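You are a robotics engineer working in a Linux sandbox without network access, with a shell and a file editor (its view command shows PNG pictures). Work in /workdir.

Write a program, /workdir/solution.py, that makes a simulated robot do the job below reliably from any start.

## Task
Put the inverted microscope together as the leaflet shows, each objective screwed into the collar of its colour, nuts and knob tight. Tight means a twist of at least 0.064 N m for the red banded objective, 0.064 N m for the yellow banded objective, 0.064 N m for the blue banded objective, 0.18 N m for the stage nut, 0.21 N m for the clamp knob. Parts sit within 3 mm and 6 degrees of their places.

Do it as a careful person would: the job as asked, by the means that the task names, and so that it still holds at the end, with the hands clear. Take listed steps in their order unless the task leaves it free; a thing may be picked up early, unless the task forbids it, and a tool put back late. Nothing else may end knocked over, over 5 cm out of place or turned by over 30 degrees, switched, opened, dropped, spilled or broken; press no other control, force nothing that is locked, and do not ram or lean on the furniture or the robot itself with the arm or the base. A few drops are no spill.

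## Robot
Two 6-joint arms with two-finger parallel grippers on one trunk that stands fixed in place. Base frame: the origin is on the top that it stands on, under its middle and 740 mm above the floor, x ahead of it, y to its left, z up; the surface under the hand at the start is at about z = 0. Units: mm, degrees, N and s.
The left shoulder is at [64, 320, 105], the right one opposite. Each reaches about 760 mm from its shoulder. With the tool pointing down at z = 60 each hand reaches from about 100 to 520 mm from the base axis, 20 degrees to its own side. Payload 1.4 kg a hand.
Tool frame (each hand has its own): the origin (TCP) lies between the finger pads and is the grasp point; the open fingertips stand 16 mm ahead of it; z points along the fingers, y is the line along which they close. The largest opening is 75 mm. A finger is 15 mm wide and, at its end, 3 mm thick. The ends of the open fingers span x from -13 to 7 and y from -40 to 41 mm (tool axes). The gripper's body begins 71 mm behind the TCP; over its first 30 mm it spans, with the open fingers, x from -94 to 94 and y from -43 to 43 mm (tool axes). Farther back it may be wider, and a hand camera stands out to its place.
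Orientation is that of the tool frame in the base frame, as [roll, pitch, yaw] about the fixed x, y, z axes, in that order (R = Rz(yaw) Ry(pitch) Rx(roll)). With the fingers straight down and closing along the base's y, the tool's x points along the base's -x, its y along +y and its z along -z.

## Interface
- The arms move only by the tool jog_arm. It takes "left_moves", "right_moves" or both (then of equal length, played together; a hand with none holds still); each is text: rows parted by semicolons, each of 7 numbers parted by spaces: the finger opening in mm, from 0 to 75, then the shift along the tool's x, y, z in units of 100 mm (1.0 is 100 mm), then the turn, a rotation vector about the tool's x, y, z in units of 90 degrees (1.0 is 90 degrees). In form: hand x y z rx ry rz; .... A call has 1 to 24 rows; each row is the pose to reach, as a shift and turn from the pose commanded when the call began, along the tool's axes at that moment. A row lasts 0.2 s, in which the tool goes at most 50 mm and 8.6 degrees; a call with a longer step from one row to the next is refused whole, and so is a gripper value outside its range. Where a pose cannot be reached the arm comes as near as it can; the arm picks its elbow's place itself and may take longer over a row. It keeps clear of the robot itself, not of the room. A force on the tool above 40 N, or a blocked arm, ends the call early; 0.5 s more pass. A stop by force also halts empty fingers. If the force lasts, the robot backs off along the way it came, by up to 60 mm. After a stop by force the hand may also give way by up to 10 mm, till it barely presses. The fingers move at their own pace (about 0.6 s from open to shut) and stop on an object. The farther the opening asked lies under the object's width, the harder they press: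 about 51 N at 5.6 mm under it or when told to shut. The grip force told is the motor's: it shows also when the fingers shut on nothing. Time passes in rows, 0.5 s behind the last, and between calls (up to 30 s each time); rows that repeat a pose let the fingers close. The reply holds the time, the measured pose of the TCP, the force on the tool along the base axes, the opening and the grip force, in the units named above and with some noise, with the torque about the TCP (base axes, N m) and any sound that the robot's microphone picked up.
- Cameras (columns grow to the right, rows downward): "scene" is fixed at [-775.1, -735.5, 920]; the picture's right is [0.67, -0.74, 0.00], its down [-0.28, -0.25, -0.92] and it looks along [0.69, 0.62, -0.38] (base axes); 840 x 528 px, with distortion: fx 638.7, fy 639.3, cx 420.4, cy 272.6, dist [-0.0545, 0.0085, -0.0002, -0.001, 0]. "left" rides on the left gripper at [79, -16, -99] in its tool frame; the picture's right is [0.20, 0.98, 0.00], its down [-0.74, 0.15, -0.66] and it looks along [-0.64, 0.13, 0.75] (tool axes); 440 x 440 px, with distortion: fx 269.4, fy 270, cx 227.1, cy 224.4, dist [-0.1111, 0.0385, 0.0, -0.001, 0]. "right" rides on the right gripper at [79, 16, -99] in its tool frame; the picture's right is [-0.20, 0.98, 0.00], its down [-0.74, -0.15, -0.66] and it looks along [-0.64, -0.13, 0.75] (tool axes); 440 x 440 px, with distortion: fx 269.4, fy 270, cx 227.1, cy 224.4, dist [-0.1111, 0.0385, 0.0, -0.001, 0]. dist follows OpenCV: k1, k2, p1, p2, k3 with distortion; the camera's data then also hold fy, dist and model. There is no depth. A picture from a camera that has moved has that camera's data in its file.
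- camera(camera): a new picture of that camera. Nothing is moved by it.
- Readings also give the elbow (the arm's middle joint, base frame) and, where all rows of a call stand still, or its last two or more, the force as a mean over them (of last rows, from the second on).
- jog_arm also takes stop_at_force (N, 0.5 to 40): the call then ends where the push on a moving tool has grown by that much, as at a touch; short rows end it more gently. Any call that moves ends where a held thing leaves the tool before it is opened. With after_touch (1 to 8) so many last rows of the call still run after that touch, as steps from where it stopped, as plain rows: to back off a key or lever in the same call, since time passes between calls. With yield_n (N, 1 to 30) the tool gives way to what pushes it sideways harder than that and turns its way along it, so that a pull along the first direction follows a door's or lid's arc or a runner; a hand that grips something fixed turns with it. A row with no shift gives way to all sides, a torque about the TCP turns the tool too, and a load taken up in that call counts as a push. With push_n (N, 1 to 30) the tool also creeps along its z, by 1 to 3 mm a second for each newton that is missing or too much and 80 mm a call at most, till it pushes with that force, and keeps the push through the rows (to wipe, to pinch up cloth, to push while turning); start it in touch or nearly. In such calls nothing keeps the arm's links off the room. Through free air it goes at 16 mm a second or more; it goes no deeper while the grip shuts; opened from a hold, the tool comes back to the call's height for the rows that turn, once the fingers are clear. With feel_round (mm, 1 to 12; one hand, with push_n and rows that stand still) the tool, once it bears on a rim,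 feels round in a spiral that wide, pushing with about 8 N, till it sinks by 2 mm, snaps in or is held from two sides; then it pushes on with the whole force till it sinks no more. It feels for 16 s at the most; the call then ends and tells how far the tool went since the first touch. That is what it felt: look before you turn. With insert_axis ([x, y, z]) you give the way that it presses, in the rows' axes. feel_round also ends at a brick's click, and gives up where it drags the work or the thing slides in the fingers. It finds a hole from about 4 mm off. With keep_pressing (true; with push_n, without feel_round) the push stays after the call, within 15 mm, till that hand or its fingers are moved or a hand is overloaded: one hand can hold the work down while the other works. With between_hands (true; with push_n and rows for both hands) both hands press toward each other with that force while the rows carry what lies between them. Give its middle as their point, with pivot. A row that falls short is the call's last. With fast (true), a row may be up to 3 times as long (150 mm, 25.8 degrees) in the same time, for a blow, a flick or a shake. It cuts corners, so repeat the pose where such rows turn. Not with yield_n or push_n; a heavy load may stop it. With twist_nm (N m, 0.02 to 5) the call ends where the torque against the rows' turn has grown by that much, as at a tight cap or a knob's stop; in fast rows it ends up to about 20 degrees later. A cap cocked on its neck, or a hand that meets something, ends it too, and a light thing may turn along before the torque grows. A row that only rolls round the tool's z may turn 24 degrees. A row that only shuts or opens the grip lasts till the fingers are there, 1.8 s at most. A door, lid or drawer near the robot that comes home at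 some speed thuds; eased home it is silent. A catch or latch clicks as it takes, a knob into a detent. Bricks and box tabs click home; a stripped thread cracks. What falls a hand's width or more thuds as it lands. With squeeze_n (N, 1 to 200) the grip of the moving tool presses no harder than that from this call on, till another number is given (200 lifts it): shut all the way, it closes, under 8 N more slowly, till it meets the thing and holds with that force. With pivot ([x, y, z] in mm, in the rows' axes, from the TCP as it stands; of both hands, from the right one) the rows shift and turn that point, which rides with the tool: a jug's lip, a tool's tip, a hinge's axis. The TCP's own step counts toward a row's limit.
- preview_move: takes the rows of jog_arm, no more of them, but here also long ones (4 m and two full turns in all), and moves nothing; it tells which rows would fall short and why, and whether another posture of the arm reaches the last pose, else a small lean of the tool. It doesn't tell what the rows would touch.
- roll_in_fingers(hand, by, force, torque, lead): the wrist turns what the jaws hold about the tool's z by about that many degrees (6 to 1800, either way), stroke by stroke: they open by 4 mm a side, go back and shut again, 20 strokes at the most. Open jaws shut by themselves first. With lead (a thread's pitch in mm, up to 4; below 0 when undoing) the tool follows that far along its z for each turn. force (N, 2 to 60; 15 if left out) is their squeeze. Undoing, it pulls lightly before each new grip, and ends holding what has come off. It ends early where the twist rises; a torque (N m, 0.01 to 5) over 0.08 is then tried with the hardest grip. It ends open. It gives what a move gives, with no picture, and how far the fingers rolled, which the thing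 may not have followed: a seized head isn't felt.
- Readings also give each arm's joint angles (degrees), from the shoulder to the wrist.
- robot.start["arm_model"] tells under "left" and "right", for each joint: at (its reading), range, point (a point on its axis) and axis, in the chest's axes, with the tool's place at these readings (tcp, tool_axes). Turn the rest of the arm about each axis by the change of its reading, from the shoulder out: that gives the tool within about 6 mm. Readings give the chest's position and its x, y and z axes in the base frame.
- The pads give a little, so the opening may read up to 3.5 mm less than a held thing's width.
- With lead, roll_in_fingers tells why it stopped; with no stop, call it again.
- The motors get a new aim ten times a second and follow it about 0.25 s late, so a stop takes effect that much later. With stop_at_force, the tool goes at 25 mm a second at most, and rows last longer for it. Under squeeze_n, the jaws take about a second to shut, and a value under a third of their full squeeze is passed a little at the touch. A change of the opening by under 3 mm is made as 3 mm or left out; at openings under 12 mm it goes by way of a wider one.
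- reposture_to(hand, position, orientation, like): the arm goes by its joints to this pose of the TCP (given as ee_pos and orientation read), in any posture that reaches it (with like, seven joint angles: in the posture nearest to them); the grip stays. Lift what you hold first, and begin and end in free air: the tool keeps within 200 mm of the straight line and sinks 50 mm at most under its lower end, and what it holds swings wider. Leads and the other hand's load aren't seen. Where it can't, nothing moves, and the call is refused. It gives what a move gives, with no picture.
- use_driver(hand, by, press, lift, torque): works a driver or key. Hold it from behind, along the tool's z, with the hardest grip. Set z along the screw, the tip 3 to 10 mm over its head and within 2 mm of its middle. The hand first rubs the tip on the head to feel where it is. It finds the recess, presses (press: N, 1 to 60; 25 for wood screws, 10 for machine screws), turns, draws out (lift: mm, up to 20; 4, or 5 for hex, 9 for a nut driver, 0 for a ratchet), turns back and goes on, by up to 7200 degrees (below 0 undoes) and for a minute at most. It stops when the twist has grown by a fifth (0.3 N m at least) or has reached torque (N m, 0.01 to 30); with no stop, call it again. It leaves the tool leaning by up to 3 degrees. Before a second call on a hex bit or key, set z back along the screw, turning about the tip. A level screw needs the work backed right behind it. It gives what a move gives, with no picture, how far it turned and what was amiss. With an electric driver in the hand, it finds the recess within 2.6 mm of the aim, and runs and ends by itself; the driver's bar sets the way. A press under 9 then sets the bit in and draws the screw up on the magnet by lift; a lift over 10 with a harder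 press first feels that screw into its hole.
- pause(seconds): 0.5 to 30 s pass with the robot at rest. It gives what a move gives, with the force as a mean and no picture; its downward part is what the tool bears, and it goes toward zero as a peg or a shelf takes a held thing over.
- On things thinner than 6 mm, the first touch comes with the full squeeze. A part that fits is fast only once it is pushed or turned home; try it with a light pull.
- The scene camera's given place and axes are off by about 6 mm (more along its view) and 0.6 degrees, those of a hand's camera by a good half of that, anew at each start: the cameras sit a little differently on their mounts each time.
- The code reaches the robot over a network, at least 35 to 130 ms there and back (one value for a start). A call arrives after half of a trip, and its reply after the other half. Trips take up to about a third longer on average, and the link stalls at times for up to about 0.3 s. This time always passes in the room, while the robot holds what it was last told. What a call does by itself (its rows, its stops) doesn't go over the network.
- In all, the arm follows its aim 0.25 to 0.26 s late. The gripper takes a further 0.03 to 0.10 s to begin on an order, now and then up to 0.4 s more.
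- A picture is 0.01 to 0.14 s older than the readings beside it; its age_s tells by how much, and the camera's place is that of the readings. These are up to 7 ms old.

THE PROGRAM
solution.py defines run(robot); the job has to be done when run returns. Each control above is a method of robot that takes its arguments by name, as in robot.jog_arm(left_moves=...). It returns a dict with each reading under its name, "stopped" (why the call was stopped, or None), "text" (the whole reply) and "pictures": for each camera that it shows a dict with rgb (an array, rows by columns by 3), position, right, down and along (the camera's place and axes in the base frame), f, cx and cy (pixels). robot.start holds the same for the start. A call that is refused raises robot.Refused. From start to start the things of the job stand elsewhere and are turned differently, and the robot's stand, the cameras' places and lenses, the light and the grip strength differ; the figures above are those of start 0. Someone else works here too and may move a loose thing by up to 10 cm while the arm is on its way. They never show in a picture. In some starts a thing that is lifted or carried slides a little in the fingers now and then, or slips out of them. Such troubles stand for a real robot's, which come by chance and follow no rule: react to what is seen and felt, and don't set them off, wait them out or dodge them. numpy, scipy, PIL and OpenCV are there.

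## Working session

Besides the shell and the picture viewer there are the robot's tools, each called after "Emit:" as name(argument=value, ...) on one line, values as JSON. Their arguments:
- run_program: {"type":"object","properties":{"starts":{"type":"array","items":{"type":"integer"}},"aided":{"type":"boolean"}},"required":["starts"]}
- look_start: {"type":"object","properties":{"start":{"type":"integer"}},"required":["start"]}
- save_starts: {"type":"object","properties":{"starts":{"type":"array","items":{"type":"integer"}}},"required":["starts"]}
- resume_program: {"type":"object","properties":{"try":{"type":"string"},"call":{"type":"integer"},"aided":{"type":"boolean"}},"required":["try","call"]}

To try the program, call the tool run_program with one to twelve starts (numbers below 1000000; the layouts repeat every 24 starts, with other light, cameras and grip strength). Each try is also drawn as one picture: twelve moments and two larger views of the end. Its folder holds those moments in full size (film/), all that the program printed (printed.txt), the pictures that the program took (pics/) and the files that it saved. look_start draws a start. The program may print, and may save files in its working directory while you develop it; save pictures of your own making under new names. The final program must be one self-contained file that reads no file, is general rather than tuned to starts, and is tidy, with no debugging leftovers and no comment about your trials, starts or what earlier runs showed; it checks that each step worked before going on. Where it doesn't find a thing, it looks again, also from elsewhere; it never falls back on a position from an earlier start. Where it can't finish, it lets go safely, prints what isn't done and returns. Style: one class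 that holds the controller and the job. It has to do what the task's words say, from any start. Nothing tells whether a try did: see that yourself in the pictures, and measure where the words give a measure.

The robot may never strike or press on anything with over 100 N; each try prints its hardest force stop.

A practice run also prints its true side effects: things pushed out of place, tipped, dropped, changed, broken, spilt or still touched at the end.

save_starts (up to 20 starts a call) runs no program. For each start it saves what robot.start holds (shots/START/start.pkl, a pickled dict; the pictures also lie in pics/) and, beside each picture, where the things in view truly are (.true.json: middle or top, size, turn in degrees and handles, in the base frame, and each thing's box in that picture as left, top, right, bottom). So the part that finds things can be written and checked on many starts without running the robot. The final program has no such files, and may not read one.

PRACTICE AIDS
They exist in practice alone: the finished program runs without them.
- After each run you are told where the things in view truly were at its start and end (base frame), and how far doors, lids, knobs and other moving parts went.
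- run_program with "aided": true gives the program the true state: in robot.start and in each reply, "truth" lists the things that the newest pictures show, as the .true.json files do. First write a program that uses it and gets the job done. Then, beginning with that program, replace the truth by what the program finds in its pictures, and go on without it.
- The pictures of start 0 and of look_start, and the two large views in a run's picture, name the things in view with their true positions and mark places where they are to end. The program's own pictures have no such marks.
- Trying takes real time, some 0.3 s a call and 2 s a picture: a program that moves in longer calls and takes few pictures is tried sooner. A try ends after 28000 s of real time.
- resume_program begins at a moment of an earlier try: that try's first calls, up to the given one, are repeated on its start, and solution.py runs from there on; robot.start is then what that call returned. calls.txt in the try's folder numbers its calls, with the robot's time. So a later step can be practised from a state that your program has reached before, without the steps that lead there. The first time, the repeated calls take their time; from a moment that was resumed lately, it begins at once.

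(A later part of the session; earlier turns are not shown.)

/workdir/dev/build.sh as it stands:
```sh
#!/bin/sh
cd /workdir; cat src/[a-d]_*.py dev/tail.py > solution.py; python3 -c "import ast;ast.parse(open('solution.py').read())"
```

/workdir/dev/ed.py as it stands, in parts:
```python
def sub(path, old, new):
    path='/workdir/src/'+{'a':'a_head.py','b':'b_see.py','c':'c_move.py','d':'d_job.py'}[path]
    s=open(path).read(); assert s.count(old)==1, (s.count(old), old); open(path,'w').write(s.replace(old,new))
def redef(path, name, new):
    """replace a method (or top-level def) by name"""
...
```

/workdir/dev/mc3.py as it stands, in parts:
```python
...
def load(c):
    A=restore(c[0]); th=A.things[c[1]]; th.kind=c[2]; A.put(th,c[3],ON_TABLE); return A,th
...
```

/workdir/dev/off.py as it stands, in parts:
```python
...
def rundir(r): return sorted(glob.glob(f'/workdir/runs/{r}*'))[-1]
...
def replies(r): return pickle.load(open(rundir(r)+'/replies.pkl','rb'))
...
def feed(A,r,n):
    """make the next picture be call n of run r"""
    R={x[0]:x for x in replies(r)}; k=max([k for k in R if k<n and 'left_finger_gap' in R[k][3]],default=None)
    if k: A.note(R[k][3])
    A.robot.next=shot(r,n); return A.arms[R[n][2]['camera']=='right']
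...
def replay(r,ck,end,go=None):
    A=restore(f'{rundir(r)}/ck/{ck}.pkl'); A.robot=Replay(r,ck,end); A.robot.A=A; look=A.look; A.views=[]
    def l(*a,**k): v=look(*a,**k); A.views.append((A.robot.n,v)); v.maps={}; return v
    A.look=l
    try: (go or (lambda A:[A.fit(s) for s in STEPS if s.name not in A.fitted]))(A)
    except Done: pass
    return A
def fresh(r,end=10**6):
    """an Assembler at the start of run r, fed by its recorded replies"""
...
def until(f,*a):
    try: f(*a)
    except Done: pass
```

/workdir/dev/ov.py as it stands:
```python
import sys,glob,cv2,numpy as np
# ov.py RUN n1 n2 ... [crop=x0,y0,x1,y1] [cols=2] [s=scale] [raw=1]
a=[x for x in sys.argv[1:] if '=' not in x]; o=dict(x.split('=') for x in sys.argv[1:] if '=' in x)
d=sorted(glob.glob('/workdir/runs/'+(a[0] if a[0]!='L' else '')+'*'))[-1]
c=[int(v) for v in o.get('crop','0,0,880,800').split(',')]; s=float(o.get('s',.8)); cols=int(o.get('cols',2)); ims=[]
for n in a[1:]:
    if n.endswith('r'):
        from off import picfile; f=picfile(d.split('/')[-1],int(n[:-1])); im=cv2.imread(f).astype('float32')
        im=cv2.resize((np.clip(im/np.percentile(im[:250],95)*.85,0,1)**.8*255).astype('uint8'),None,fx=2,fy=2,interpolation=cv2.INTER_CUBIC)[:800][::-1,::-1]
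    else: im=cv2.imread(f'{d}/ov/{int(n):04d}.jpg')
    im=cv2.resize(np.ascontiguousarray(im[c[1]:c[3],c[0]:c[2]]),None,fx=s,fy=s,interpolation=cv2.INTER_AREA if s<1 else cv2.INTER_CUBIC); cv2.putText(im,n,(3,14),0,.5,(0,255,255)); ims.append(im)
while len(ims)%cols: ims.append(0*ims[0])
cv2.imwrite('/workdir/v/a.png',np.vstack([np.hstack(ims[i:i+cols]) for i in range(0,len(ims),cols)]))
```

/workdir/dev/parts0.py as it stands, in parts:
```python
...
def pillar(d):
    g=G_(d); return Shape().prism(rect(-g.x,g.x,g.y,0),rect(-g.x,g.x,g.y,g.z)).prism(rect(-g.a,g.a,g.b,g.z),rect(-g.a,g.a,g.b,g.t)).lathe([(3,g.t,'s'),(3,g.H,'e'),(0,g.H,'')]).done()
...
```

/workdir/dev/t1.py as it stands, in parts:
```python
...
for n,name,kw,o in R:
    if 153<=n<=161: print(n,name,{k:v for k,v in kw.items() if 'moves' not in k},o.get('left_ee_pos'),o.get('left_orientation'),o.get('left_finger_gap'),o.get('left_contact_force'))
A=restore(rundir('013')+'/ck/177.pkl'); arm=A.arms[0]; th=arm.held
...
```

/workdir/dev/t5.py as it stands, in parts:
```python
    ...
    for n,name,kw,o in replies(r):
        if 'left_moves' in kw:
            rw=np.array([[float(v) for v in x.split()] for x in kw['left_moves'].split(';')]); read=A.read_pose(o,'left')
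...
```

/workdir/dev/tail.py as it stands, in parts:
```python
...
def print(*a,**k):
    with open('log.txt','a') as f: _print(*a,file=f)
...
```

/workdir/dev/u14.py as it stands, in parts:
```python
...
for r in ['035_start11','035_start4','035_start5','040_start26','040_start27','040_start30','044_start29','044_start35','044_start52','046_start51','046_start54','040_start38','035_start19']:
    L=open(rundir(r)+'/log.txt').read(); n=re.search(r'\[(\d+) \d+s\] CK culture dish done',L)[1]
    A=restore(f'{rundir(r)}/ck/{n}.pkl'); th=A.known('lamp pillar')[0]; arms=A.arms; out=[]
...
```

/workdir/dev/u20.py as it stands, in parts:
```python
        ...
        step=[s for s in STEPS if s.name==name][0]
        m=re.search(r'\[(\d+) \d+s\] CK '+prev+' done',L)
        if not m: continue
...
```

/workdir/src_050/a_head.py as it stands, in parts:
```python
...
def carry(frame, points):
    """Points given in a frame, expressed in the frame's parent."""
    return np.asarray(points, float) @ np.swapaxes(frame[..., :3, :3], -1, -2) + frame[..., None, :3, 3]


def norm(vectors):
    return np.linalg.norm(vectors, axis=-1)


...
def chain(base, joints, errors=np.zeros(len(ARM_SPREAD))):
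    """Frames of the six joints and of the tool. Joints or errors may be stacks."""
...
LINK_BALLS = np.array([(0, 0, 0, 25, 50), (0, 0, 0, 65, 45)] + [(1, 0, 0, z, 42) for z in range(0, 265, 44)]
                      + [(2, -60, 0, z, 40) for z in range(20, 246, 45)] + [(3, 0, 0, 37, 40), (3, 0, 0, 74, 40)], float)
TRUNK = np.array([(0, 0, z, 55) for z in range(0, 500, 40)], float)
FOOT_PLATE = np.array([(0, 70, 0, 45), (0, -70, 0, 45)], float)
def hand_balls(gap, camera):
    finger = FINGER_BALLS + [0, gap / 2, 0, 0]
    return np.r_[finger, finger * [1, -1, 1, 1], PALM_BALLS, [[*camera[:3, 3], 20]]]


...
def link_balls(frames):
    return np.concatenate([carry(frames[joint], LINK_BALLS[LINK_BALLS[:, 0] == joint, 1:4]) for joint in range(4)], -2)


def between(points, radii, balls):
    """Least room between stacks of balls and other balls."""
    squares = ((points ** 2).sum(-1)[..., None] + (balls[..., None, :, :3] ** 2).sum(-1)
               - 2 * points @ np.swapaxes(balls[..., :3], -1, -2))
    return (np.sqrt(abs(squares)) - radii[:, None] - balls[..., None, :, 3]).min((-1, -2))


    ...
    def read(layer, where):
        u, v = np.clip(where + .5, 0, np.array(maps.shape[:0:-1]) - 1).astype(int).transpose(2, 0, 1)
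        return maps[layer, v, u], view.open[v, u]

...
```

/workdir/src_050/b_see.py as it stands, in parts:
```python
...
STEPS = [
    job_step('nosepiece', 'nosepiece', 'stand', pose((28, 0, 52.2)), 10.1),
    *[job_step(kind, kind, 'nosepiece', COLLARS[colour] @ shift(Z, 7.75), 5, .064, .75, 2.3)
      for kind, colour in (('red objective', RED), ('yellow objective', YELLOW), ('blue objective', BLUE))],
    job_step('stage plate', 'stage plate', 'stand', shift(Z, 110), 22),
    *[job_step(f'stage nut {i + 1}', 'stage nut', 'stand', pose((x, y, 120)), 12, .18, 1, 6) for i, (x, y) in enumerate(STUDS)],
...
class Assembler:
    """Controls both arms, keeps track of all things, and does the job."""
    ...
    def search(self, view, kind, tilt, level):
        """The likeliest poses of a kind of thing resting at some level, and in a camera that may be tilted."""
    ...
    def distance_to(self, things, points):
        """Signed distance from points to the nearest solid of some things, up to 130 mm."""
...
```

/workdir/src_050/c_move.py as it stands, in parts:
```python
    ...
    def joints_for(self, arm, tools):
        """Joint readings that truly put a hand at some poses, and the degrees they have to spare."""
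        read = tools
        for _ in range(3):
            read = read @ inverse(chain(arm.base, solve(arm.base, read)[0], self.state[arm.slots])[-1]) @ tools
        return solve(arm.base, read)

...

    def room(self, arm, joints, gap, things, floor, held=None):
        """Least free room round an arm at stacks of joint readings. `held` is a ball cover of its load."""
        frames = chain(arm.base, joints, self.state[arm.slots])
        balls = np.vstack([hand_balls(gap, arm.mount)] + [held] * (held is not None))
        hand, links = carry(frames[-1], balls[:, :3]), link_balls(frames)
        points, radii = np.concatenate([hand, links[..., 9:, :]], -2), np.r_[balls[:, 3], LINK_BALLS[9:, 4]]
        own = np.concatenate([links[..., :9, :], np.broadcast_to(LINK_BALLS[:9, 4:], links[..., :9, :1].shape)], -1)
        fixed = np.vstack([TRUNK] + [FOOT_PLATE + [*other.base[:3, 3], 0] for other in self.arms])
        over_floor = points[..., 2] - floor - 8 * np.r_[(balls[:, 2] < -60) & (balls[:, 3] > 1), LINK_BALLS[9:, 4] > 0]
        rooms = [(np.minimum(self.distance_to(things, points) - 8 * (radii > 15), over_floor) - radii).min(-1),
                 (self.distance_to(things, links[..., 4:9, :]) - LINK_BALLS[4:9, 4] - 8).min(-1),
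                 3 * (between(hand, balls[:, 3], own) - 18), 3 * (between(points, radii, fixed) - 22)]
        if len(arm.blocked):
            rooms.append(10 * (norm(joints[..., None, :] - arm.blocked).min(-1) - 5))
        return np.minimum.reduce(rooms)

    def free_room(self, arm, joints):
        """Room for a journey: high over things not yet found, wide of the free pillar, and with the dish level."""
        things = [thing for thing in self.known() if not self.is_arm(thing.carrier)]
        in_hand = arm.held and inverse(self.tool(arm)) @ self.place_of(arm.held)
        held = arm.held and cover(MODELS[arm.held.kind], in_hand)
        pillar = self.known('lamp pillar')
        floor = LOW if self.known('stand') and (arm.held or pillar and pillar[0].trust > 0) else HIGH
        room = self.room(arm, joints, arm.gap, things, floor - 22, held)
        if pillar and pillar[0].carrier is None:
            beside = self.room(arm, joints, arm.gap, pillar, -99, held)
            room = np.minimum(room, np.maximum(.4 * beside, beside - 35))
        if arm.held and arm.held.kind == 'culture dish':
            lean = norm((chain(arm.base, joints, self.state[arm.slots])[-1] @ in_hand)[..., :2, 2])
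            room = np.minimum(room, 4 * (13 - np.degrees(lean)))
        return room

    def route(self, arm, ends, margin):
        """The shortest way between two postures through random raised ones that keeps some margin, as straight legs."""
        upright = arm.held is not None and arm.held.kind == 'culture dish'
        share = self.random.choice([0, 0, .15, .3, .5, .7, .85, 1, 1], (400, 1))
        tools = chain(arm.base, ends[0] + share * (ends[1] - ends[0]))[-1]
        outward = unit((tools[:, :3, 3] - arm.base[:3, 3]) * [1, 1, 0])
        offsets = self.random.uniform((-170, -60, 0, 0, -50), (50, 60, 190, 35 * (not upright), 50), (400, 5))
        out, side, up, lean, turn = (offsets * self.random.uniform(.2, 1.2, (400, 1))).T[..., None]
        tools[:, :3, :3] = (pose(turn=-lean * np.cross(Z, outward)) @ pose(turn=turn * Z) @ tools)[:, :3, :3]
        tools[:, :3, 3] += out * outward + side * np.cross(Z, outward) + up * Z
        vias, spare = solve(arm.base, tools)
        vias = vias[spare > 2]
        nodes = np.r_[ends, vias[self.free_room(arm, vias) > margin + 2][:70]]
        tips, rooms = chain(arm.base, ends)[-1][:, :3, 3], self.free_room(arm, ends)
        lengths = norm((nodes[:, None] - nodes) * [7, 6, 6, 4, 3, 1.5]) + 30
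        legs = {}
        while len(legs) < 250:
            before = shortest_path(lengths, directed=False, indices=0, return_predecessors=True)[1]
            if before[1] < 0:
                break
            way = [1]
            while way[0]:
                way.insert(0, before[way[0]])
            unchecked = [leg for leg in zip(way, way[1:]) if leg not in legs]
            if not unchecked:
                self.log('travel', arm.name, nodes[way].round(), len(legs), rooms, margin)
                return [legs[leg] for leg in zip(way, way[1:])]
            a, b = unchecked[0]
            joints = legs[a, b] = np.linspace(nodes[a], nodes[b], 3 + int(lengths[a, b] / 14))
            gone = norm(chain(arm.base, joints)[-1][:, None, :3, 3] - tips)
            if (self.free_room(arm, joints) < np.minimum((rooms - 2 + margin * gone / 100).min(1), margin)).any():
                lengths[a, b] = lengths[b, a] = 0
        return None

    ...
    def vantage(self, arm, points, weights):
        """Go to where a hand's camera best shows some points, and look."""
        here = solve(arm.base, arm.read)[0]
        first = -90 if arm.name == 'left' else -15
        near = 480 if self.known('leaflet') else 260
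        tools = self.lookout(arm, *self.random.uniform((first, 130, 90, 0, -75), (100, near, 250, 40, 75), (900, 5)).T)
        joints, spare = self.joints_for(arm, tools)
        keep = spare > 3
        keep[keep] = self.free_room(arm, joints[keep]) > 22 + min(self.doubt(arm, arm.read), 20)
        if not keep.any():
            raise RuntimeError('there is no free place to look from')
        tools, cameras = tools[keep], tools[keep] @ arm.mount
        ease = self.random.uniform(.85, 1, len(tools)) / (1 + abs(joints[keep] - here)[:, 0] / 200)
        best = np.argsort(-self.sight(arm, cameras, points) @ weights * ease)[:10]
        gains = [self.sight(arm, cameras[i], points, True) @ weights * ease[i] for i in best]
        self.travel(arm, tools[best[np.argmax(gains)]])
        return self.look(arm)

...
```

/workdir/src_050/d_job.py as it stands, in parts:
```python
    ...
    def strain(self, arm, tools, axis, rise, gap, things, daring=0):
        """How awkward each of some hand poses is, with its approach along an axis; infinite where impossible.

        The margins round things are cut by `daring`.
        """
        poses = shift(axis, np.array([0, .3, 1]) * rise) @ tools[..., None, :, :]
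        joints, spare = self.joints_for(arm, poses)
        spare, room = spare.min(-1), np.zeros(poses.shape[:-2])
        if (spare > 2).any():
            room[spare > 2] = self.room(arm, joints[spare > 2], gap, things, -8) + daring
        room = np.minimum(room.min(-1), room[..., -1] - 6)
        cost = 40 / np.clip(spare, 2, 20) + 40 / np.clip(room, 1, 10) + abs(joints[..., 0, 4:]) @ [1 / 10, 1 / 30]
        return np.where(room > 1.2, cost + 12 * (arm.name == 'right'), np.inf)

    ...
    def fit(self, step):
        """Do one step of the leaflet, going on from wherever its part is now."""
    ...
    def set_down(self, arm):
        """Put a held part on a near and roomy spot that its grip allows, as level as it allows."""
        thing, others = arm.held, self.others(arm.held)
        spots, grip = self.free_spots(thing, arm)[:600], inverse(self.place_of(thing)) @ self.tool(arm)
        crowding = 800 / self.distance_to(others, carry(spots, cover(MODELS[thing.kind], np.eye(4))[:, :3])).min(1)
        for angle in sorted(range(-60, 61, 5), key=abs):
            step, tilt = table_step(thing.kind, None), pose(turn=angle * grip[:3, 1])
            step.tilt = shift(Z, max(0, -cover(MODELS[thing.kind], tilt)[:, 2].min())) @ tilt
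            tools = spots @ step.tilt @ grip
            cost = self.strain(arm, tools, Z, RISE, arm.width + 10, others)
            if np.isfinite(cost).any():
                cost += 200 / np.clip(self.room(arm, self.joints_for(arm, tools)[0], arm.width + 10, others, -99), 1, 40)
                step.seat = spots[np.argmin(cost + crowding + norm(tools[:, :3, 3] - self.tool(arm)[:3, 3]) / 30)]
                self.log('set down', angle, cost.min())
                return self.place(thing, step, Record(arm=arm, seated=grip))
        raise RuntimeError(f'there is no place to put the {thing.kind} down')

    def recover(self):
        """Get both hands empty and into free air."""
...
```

View /workdir/runs/050_start75/film.png

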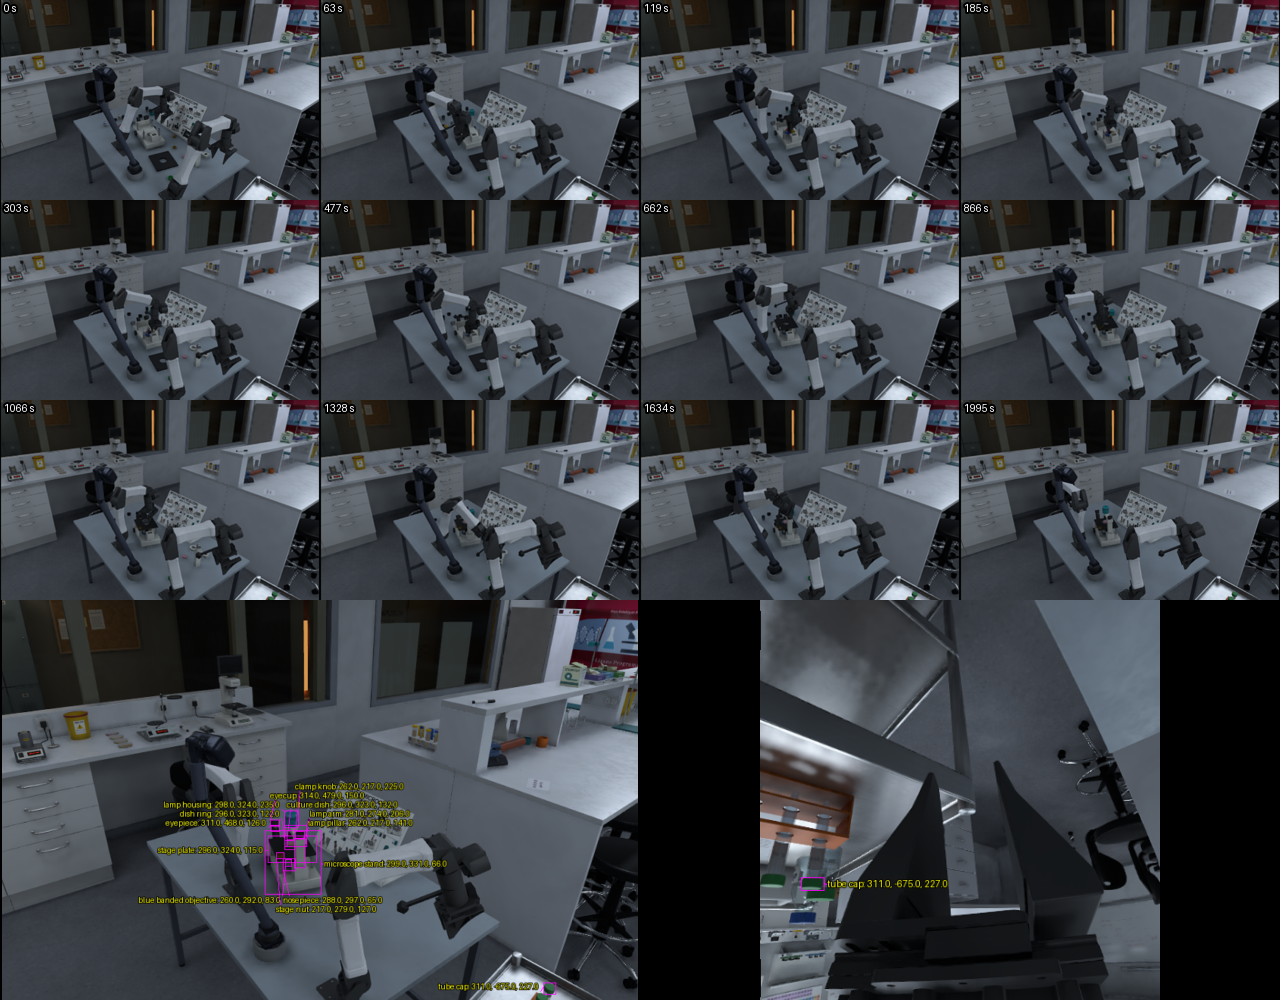

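```bash
cd /workdir; grep "^\[21[7-9] \|^\[22[0-9] \|^\[23[0-9] \|  \[2[123][0-9]\]" runs/050_start75/log.txt | cut -c1-220; cd dev; python3 - <<'EOF'
from off import *
for n,name,kw,o in replies('050_start75'):
    if 203<=n<=233 and name!='camera': print(n,round(o['t']),np.array(o['left_ee_pos']).round(),np.array(o['left_orientation']).round(),o['left_contact_force'],o['left_finger_gap'],len(kw.get('left_moves','').split(';')))
EOF
ls ../runs/050_start75/ov | awk '$0>="0204" && $0<="0236"' | tr '\n' ' '
```

```text
[217 522s] look left 351/476 s5 stand66 nosepiece40 yellow55 plate73 dish80 arm80
[217 522s] plan stage plate left cost 21.78 pitch 14 width 57.5 skew 0 [-63.  -4. 132.  42.  10. -49.]
[217 522s] travel left [[-70. -28. 126.  74.  17. -72.] [-67. -23. 121.  68.  14. -56.] [-63.  -8. 120.  58.  10. -49.]] 3 [45.   15.77] 20
[220 527s] look left 321/396 s6 nosepiece54 yellow53 blue62 plate76 nut77 pillar64 arm81
[222 532s] look left 203/252 s2 plate70 nut66
[224 536s] gripped 56.0 57.5 [-1.09 -0.77 -1.07 -0.11 -0.2  -0.31] 50.9
[226 538s] look left 318/408 s10 nosepiece55 yellow65 plate65 pillar71 arm76
[226 538s] in hand [-0.89 -0.61 -0.76  0.05 -0.42 -0.16] 56.0 [-0.2 -0.6 -5.4]
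[226 538s] travel left [[-62.  -8. 121.  58.  10. -48.] [  9.  -8. 102.  73.  -5.  20.]] 1 [-50.29  19.09] 20
[228 544s] slip stage plate [ 0.91  0.4  -0.72  0.03 -8.53  0.08] 1.37
[228 544s] far stage plate 0.17 0.4 0.03 0.14 [ -0.72  -4.59  -4.61 -13.08  -0.49   0.45]
[228 544s] look left 98/140 s2 stand15 plate18 nut72 condenser47 housing78
[228 544s] CK stage plate brought
[230 549s] far stage plate 0.17 0.37 0.03 0.1 [-0.44 -2.59 -2.61 -8.94  1.07  0.51]
[230 549s] look left 79/124 s2 stand14 plate17 ring11 condenser40 housing75
[230 549s] forget stand
[230 549s] FOUND stand 0.76 [ 290.41  318.66    0.08 -109.49] []
[230 549s] lined [32.39  9.72 28.85  0.63  0.63  5.94]
[232 558s] slip stage plate [-0.56 -0.07 -4.26 -0.03 -2.55 -0.  ] 1.15
[232 558s] far stage plate 0.19 0.5 0.04 0.22 [-0.89 -2.96 -4.64 -9.23  0.86  1.23]
[232 558s] look left 415/551 s27 stand79 plate54 ring66 condenser67 housing77
[232 558s] lined [ 1.67 12.44 25.82 11.18 -0.83  2.66]
[234 563s] look left 477/628 s23 stand78 nosepiece58 yellow37 plate60 ring63 condenser69 housing77 eyecup75
[234 563s] lined [-1.23  1.67 27.77  0.53 -0.09  0.1 ]
[235 566s]   above [ 0.25 -1.27 24.26 -0.27 -0.09 -0.28] [-0.2 -0.2 -4.6]
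[236 568s] pecked [-0.95  0.43 -0.  ] [-0.97 -1.47 18.75 -0.07 -0.1   0.02] [ 3.6  0.5 -2.9]
[237 569s] pressed [ 0.56 -0.66 13.25  0.13  0.1  -0.19] [1.6 1.5 1.2] [-0.41  0.03  0.24 -0.    0.06 -0.17]
[238 571s] pressed [ 0.28 -1.2   8.25  0.12  0.09 -0.09] [3.1 0.6 1.7] [-0.54  0.48  0.34  0.09  0.19 -0.25]
[239 573s] pressed [-0.3  -1.42  3.25  0.12  0.09  0.01] [3.3 0.5 1.8] [-1.25  0.45  0.42  0.18  0.31 -0.23]
203 494 [229.  47.  90.] [-178.   14.  167.] [-0.5, 0.5, 1.6] 73.8 9
205 499 [226.  46.  30.] [-178.   14.  167.] [-1.5, 1.0, 0.7] 73.8 8
206 500 [226.  46.  30.] [-178.   14.  167.] [-0.8, 2.4, 1.0] 73.8 1
207 501 [226.  46.  30.] [-178.   14.  167.] [-0.5, 1.8, 2.3] 73.8 2
208 503 [226.  44.  96.] [-178.   14.  167.] [1.2, 0.1, -0.6] 73.8 7
209 505 [228.  46.  89.] [-179.   14.  167.] [0.0, -1.2, 0.1] 73.8 5
211 509 [228.  47.  89.] [-179.   14.  167.] [0.9, -1.9, 0.2] 73.8 1
212 510 [228.  47.  89.] [-179.   14.  167.] [0.3, -1.4, -0.3] 73.8 2
213 512 [229.  46. 108.] [-178.   14.  167.] [-0.8, 0.1, -1.7] 73.8 4
214 516 [181.  14. 108.] [-180.   24.  102.] [-0.4, 0.3, 0.2] 73.8 14
216 522 [124. 146. 117.] [-178.   18. -176.] [0.6, 1.3, -0.9] 73.8 16
218 525 [143. 113. 134.] [-175.   20.  172.] [-2.0, 1.0, -1.8] 73.8 5
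219 527 [170.  81.  88.] [-179.   15.  168.] [-1.2, 0.6, -0.4] 73.8 6
221 532 [171.  76.  24.] [-178.   14.  167.] [-1.4, 1.4, 0.4] 73.8 8
223 534 [170.  78.  20.] [-178.   14.  167.] [2.1, -1.3, 0.7] 73.8 3
224 536 [170.  78.  20.] [-178.   14.  167.] [-1.3, 2.8, -0.7] 56.0 4
225 538 [170.  82.  83.] [-179.   14.  167.] [-0.2, -0.6, -5.4] 56.0 7
227 544 [305. 340. 164.] [-179.   14.  169.] [-2.6, -0.3, -5.9] 56.3 19
229 549 [307. 340. 156.] [179.  10. 168.] [-1.8, 0.1, -5.1] 56.3 6
231 558 [319. 372. 155.] [180.  10. 164.] [1.8, -1.5, -2.4] 56.3 6
233 563 [314. 374. 158.] [179.  -1. 161.] [-1.8, -0.8, -5.8] 56.3 8
0204.jpg 0210.jpg 0215.jpg 0217.jpg 0220.jpg 0222.jpg 0226.jpg 0228.jpg 0230.jpg 0232.jpg 0234.jpg 
```

```bash
cd /workdir/dev; python3 ov.py 050_start75 204 210 226 228 230 232 s=.6 cols=3; grep -h " travel " ../runs/050*/log.txt ../runs/046*/log.txt ../runs/044*/log.txt | python3 -c "
import sys,re,numpy as np
R=[]
for l in sys.stdin:
    m=re.search(r'\]\] (\d+) \[\s*(\S+)\s+(\S+)\s*\] (\d+)',l)
    R.append([float(x) for x in m.groups()])
R=np.array(R); print(len(R)); 
for t in (-40,-20,-10,-5,0,5): print(t,(R[:,1]<t).sum(),(R[:,2]<t).sum())
print(np.unique(R[:,3],return_counts=True))
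"; grep -H " travel .* \[ *-[0-9.]* \+[-0-9. ]*\] [0-9]*$" ../runs/050*/log.txt ../runs/046*/log.txt ../runs/044*/log.txt | sed 's/.*runs.//; s/\/log.txt//; s/\[\[.*\]\]//' | head -70; grep -n "^TRUNK\|^FOOT_PLATE\|^LINK_BALLS" -A2 ../src/a_head.py; grep -n "def between" -A6 ../src/a_head.py
```

```text
1976
-40 6 1
-20 7 1
-10 7 1
-5 8 1
0 8 1
5 33 4
(array([ 9., 12., 16., 20.]), array([   1,    1,    7, 1967]))
050_start44:[21 66s] travel left  1 [-62.46  34.29] 20
050_start75:[226 538s] travel left  1 [-50.29  19.09] 20
050_start75:[780 1735s] travel left  21 [-9.26 15.  ] 20
046_start51:[28 80s] travel left  1 [-82.94  28.04] 20
046_start54:[639 1444s] travel left  1 [-38.61  36.81] 20
046_start54:[642 1448s] travel left  1 [-50.    34.77] 20
046_start54:[656 1494s] travel left  1 [-48.18  31.5 ] 20
044_start35:[23 83s] travel left  1 [-80.31  23.27] 20
385:LINK_BALLS = np.array([(0, 0, 0, 25, 50), (0, 0, 0, 65, 45)] + [(1, 0, 0, z, 42) for z in range(0, 265, 44)]
386-                      + [(2, -60, 0, z, 40) for z in range(20, 246, 45)] + [(3, 0, 0, 37, 40), (3, 0, 0, 74, 40)], float)
387:TRUNK = np.array([(0, 0, z, 55) for z in range(0, 500, 40)], float)
388:FOOT_PLATE = np.array([(0, 70, 0, 45), (0, -70, 0, 45)], float)
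389-
390-
406:def between(points, radii, balls):
407-    """Least room between stacks of balls and other balls."""
408-    squares = ((points ** 2).sum(-1)[..., None] + (balls[..., None, :, :3] ** 2).sum(-1)
409-               - 2 * points @ np.swapaxes(balls[..., :3], -1, -2))
410-    return (np.sqrt(abs(squares)) - radii[:, None] - balls[..., None, :, 3]).min((-1, -2))
411-
412-
```

View /workdir/v/a.png

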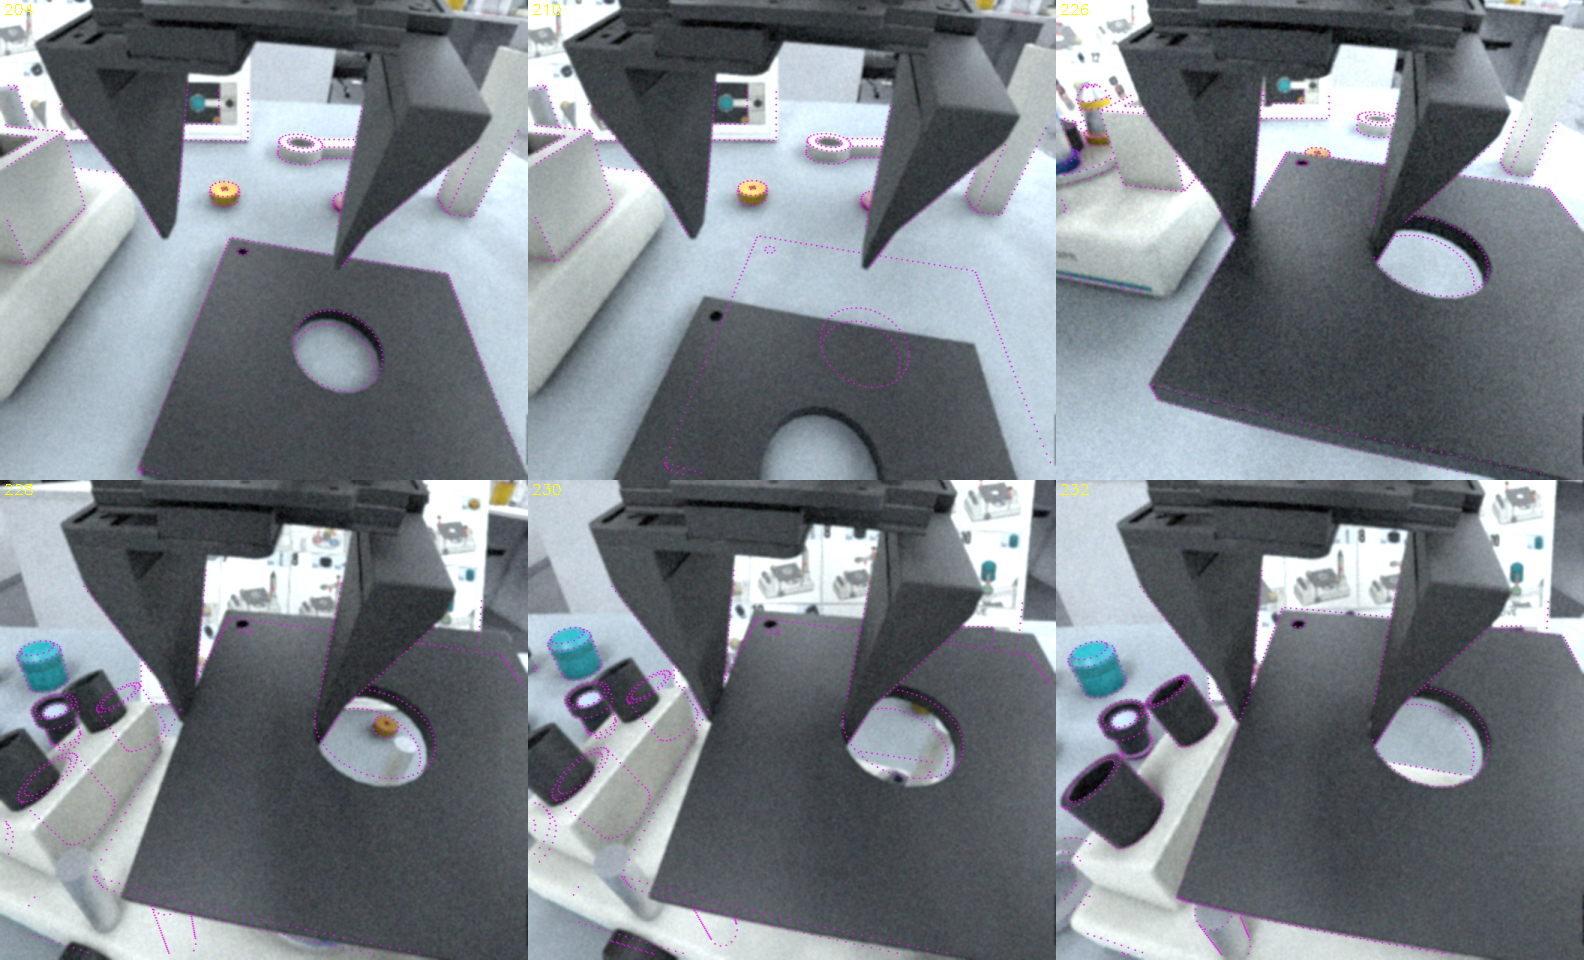

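```bash
cd /workdir/dev; cat > fix7.py <<'EOF'
from ed import *
redef('c','room','''
    def room(self, arm, joints, gap, things, floor, held=None):
        """Least free room round an arm at stacks of joint readings, for each kind of obstacle.

        `held` is a ball cover of its load.
        """
        frames = chain(arm.base, joints, self.state[arm.slots])
        balls = np.vstack([hand_balls(gap, arm.mount)] + [held] * (held is not None))
        hand, links = carry(frames[-1], balls[:, :3]), link_balls(frames)
        points, radii = np.concatenate([hand, links[..., 9:, :]], -2), np.r_[balls[:, 3], LINK_BALLS[9:, 4]]
        own = np.concatenate([links[..., :9, :], np.broadcast_to(LINK_BALLS[:9, 4:], links[..., :9, :1].shape)], -1)
        fixed = np.vstack([TRUNK] + [FOOT_PLATE + [*other.base[:3, 3], 0] for other in self.arms])
        over_floor = points[..., 2] - floor - 8 * np.r_[(balls[:, 2] < -60) & (balls[:, 3] > 1), LINK_BALLS[9:, 4] > 0]
        return np.stack([(self.distance_to(things, points) - 8 * (radii > 15) - radii).min(-1), (over_floor - radii).min(-1),
                         (self.distance_to(things, links[..., 4:9, :]) - LINK_BALLS[4:9, 4] - 8).min(-1),
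                         3 * (between(hand, balls[:, 3], own) - 18), 3 * (between(points, radii, fixed) - 22),
                         10 * (norm(joints[..., None, :] - arm.blocked).min(-1, initial=99) - 5)], -1)
''')
sub('c','''        room = self.room(arm, joints, arm.gap, things, floor - 22, held)
        if pillar and pillar[0].carrier is None:
            beside = self.room(arm, joints, arm.gap, pillar, -99, held)
            room = np.minimum(room, np.maximum(.4 * beside, beside - 35))
''','''        room = self.room(arm, joints, arm.gap, things, floor - 22, held)
        if pillar and pillar[0].carrier is None:
            beside = self.room(arm, joints, arm.gap, pillar, -99, held)
            room = np.c_[room, np.maximum(.4 * beside, beside - 35)]
''')
sub('c',"            room = np.minimum(room, 4 * (13 - np.degrees(lean)))\n","            room = np.c_[room, 4 * (13 - np.degrees(lean))]\n")
sub('c',"vias[self.free_room(arm, vias) > margin + 2][:70]","vias[self.free_room(arm, vias).min(-1) > margin + 2][:70]")
sub('c','''        """The shortest way between two postures through random raised ones that keeps some margin, as straight legs."""
''','''        """The shortest way between two postures through random raised ones that keeps some margin, as straight legs.

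        Near a cramped end less will do, but hardly any only toward the obstacle that cramps it.
        """
''')
sub('c','''        lengths = norm((nodes''','''        rooms = np.minimum(rooms, np.maximum(rooms.min(-1, keepdims=True), 8))
        lengths = norm((nodes''')
sub('c',"len(legs), rooms, margin)","len(legs), rooms.min(-1), margin)")
sub('c',"[:, None, :3, 3] - tips)\n","[:, None, :3, 3] - tips)[..., None]\n")
sub('c',"self.free_room(arm, joints[keep]) > 22","self.free_room(arm, joints[keep]).min(-1) > 22")
sub('d',"gap, things, -8) + daring","gap, things, -8).min(-1) + daring")
sub('d',"                cost += 200 / np.clip(self.room(arm, self.joints_for(arm, tools)[0], arm.width + 10, others, -99), 1, 40)\n",
"                room = self.room(arm, self.joints_for(arm, tools)[0], arm.width + 10, others, -99).min(-1)\n                cost += 200 / np.clip(room, 1, 40)\n")
EOF
cat ed.py; python3 fix7.py; grep -n "\.room(\|free_room(" ../src/*.py; python3 - <<'EOF'
from off import *
for n,name,kw,o in replies('050_start75'):
    if 442<=n<=455 and name!='camera': print(n,round(o['t']),np.array(o['left_ee_pos']).round(),np.array(o['left_orientation']).round(),o['left_contact_force'],o['left_finger_gap'],len(kw.get('left_moves','').split(';')))
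EOF
python3 ov.py 050_start75 443 449 451 s=.6 cols=3; grep "^\[77[0-9] \|^\[78[0-5] " ../runs/050_start75/log.txt | cut -c1-200
```

```text
def sub(path, old, new):
    path='/workdir/src/'+{'a':'a_head.py','b':'b_see.py','c':'c_move.py','d':'d_job.py'}[path]
    s=open(path).read(); assert s.count(old)==1, (s.count(old), old); open(path,'w').write(s.replace(old,new))
def redef(path, name, new):
    """replace a method (or top-level def) by name"""
    import re
    path='/workdir/src/'+{'a':'a_head.py','b':'b_see.py','c':'c_move.py','d':'d_job.py'}[path]
    s=open(path).read(); m=re.search(r'^( *)def '+name+r'\(.*?(?=\n\n+ {0,4}(?:def |@|# ---|class |[A-Z_]+ = )|\Z)',s,re.S|re.M); assert m,name
    if new: s=s[:m.start()]+new.strip('\n')+s[m.end():]
    else: s=s[:m.start()]+s[m.end():].lstrip('\n')
    open(path,'w').write(s.rstrip('\n')+'\n')
../src/c_move.py:98:    def free_room(self, arm, joints):
../src/c_move.py:105:        room = self.room(arm, joints, arm.gap, things, floor - 22, held)
../src/c_move.py:107:            beside = self.room(arm, joints, arm.gap, pillar, -99, held)
../src/c_move.py:129:        nodes = np.r_[ends, vias[self.free_room(arm, vias).min(-1) > margin + 2][:70]]
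../src/c_move.py:130:        tips, rooms = chain(arm.base, ends)[-1][:, :3, 3], self.free_room(arm, ends)
../src/c_move.py:148:            if (self.free_room(arm, joints) < np.minimum((rooms - 2 + margin * gone / 100).min(1), margin)).any():
../src/c_move.py:203:        keep[keep] = self.free_room(arm, joints[keep]).min(-1) > 22 + min(self.doubt(arm, arm.read), 20)
../src/d_job.py:13:            room[spare > 2] = self.room(arm, joints[spare > 2], gap, things, -8).min(-1) + daring
../src/d_job.py:443:                room = self.room(arm, self.joints_for(arm, tools)[0], arm.width + 10, others, -99).min(-1)
442 1028 [305. 539.  93.] [ 179.    8. -154.] [-0.1, -1.0, 1.5] 74.2 10
444 1031 [308. 538.  58.] [-180.    8. -153.] [-3.4, -1.9, 1.5] 74.2 8
445 1032 [307. 539.  58.] [-180.    8. -153.] [-3.0, -1.9, 1.4] 74.2 1
446 1034 [307. 539.  58.] [-180.    8. -153.] [-2.2, -1.8, 1.1] 74.2 2
447 1035 [307. 540. 102.] [ 180.    8. -153.] [-0.5, -0.1, -1.9] 74.2 6
448 1038 [305. 540.  92.] [ 180.    8. -153.] [1.9, 2.4, 0.3] 74.2 5
450 1042 [310. 543.  29.] [ 179.    9. -153.] [-0.1, 1.3, 3.0] 74.2 8
452 1044 [310. 544.  27.] [ 178.    9. -153.] [-0.8, 2.3, 2.4] 73.8 4
453 1045 [309. 543.  26.] [ 179.    8. -153.] [1.1, 1.7, 1.4] 74.2 4
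454 1047 [304. 538.  26.] [ 179.    7. -153.] [-1.7, -0.5, -0.7] 55.6 4
455 1049 [300. 536.  90.] [ 180.    5. -153.] [-0.1, -1.4, -1.9] 55.6 7
[770 1714s] look left 92/114 s1 condenser74
[770 1714s] inspected [-0.08  0.13  0.28 -0.07  0.07 -0.  ] 0.74
[770 1714s] CK condenser done
[770 1714s] plan light filter left cost 30.23 pitch 45 width 31.6 skew 0 [-76.  18. 115.   0. -10.   8.]
[770 1714s] travel left [[  5. -26.  93.  70.   4.  -7.] [-39.  -4.  88.  48.   6.  -9.] [-76.  13. 106.  15. -10.   8.]] 12 [44.24 17.92] 20
[773 1722s] look left 45/62 s0 filter57
[775 1727s] look left 72/75 s2 filter67
[778 1733s] gripped 30.4 31.6 [ 0.18 -0.48 -0.6   0.23  0.04  0.24] 17.1
[780 1735s] far light filter 0.57 0.66 0.24 0.27 [ 0.07 -0.34  0.8  -0.13  0.12 -0.02]
[780 1735s] look left 42/66 s2 filter51
[780 1735s] in hand [-0.59  0.17 -0.88  0.03 -0.06 -0.02] 30.4 [ 0.7  0.7 -1. ]
[780 1735s] travel left [[-77.  13. 107.  14.  -3.   1.] [-19. -27.  99.  59.  14. -16.] [  3. -32. 103.  63.   6.  -7.]] 21 [-9.26 15.  ] 20
[784 1746s] look left 430/586 s5 plate57 ring80 arm49 knob61 condenser73 filter67 housing72 eyepiece70 eyecup75
[784 1746s] CK light filter brought
```

View /workdir/v/a.png

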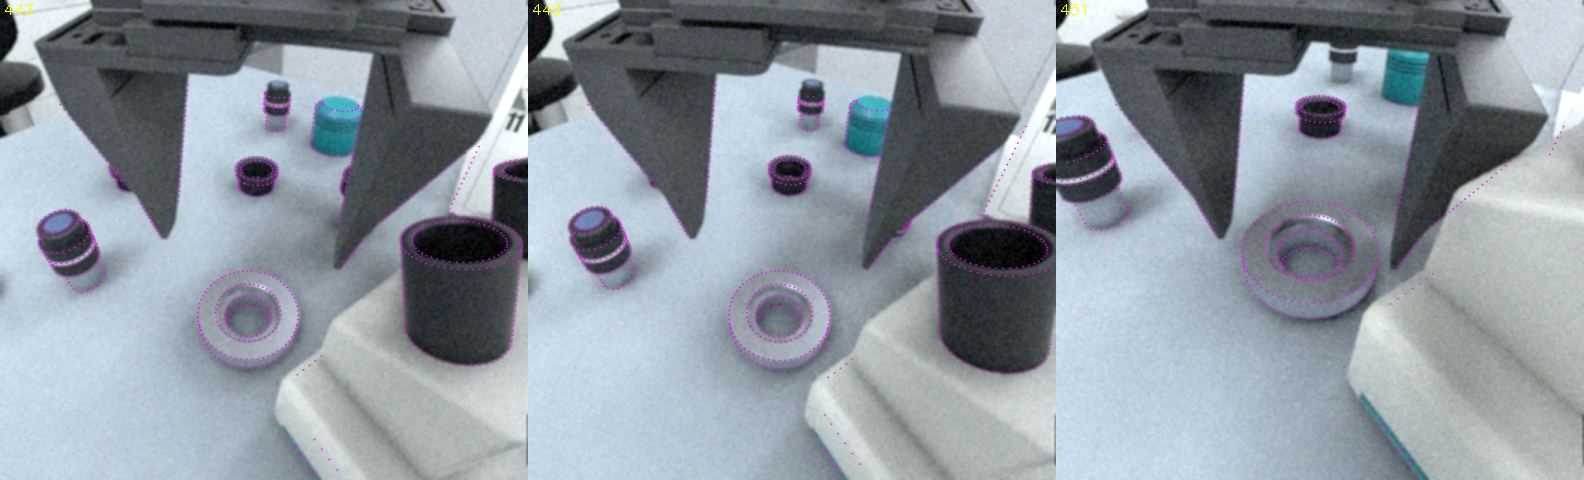

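```bash
cd /workdir/dev; cat > u26.py <<'EOF'
from off import *
import re
def lg(A,*w):
    if w[0]=='travel': print(A.robot.n,w[1],len(w[2]),'nodes',w[2][1:-1].tolist(),*w[3:],flush=True)
    if w[0]=='CK': print(A.robot.n,*w[1:])
Assembler.log=lg
def go(A):
    A.recover(); [A.fit(s) for s in STEPS if s.name not in A.fitted]
try: replay('050_start75',210,228,go)
except RuntimeError as e: print(e)
for r,name,span in (('050_start61','dish ring done',22),('050_start75','condenser done',16),('050_start76','culture dish done',50)):
    n=int(re.search(r'\[(\d+) \d+s\] CK '+name,open(rundir(r)+'/log.txt').read())[1]); print('--',r)
    try: replay(r,n,n+span)
    except RuntimeError as e: print(e)
print('-- survey'); A=fresh('050_start44',30); until(A.survey)
EOF
(ulimit -v 2500000; timeout 500 python3 u26.py)
```

```text
213 left 2 nodes [] 1 [45. 45.] 20
215 left 2 nodes [] 1 [45. 45.] 20
217 left 3 nodes [[-67.0, -23.0, 121.0, 68.0, 14.0, -56.0]] 3 [45.   15.77] 20
226 left 3 nodes [[-10.0, -19.0, 92.0, 67.0, -14.0, 25.0]] 54 [-50.29  19.09] 20
228 stage plate brought
-- 050_start61
454 left 3 nodes [[62.0, -14.0, 95.0, 74.0, 0.0, 3.0]] 3 [16.51 45.  ] 20
456 right 2 nodes [] 1 [45. 45.] 20
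458 right 2 nodes [] 1 [45.   23.77] 20
460 right 3 nodes [[6.0, -0.0, 98.0, 61.0, 31.0, -64.0]] 3 [24.59 41.64] 20
463 right 3 nodes [[18.0, 16.0, 70.0, 62.0, 6.0, -34.0]] 19 [40.11  2.56] 20
472 right 5 nodes [[24.0, 37.0, 64.0, 75.0, 2.0, -26.0], [17.0, -1.0, 98.0, 78.0, 2.0, -21.0], [38.0, 3.0, 91.0, 82.0, 2.0, -20.0]] 156 [ 5.78 25.61] 9
-- 050_start75
770 left 3 nodes [[-39.0, -4.0, 88.0, 48.0, 6.0, -9.0]] 12 [44.24 17.92] 20
780 left 3 nodes [[-19.0, -27.0, 99.0, 59.0, 14.0, -16.0]] 21 [-9.26 15.  ] 20
784 light filter brought
-- 050_start76
533 left 2 nodes [] 1 [19.97 45.  ] 20
534 right 3 nodes [[14.0, -21.0, 106.0, 73.0, 25.0, -53.0]] 7 [45.   29.73] 20
537 right 3 nodes [[18.0, -14.0, 89.0, 76.0, 26.0, -50.0]] 13 [25.02  8.89] 20
546 right 3 nodes [[36.0, -8.0, 90.0, 67.0, 8.0, -24.0]] 3 [32.38 25.  ] 20
549 lamp pillar brought
556 lamp pillar relayed
556 right 3 nodes [[35.0, -27.0, 93.0, 71.0, -12.0, 9.0]] 23 [ 7.8 45. ] 20
558 left 3 nodes [[-51.0, 6.0, 72.0, 66.0, -21.0, 22.0]] 67 [45.   10.11] 20
568 left 3 nodes [[-54.0, -9.0, 88.0, 65.0, 8.0, -15.0]] 5 [44.59 15.  ] 20
571 lamp pillar brought
-- survey
6 right 2 nodes [] 1 [34.53 35.49] 20
7 left 2 nodes [] 1 [22.04 25.55] 20
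9 left 2 nodes [] 1 [26.93 25.55] 20
11 left 2 nodes [] 1 [17.8  42.86] 20
13 left 2 nodes [] 1 [40.96 39.21] 20
15 left 2 nodes [] 1 [42.02 25.65] 20
17 left 2 nodes [] 1 [24.58 28.46] 20
19 left 2 nodes [] 1 [45.  43.3] 20
21 left 2 nodes [] 1 [-62.46  34.29] 20
23 left 2 nodes [] 1 [34.66 29.05] 20
25 left 2 nodes [] 1 [28.7  23.99] 20
27 left 2 nodes [] 1 [24.85 36.85] 20
29 left 2 nodes [] 1 [36.88 26.72] 20
```

```bash
cd /workdir; grep "^\[472 " runs/050_start61/log.txt | grep travel | cut -c1-220; python3 dev/final.py; cp -r src src_051; sh dev/build.sh; df -h /workdir | tail -1
```

```text
[472 1111s] travel right [[ 25.  34.  69.  73.   2. -14.] [ 24.  37.  64.  75.   2. -26.] [ 17.  -1.  98.  78.   2. -21.] [ 38.   3.  91.  82.   2. -20.] [ 52.  25.  81.  69.   0.   3.]] 156 [ 5.78 25.61] 9
1945 lines; longest 130 ; open(): False
/dev/vda        252G   36G   46G  44% /
```

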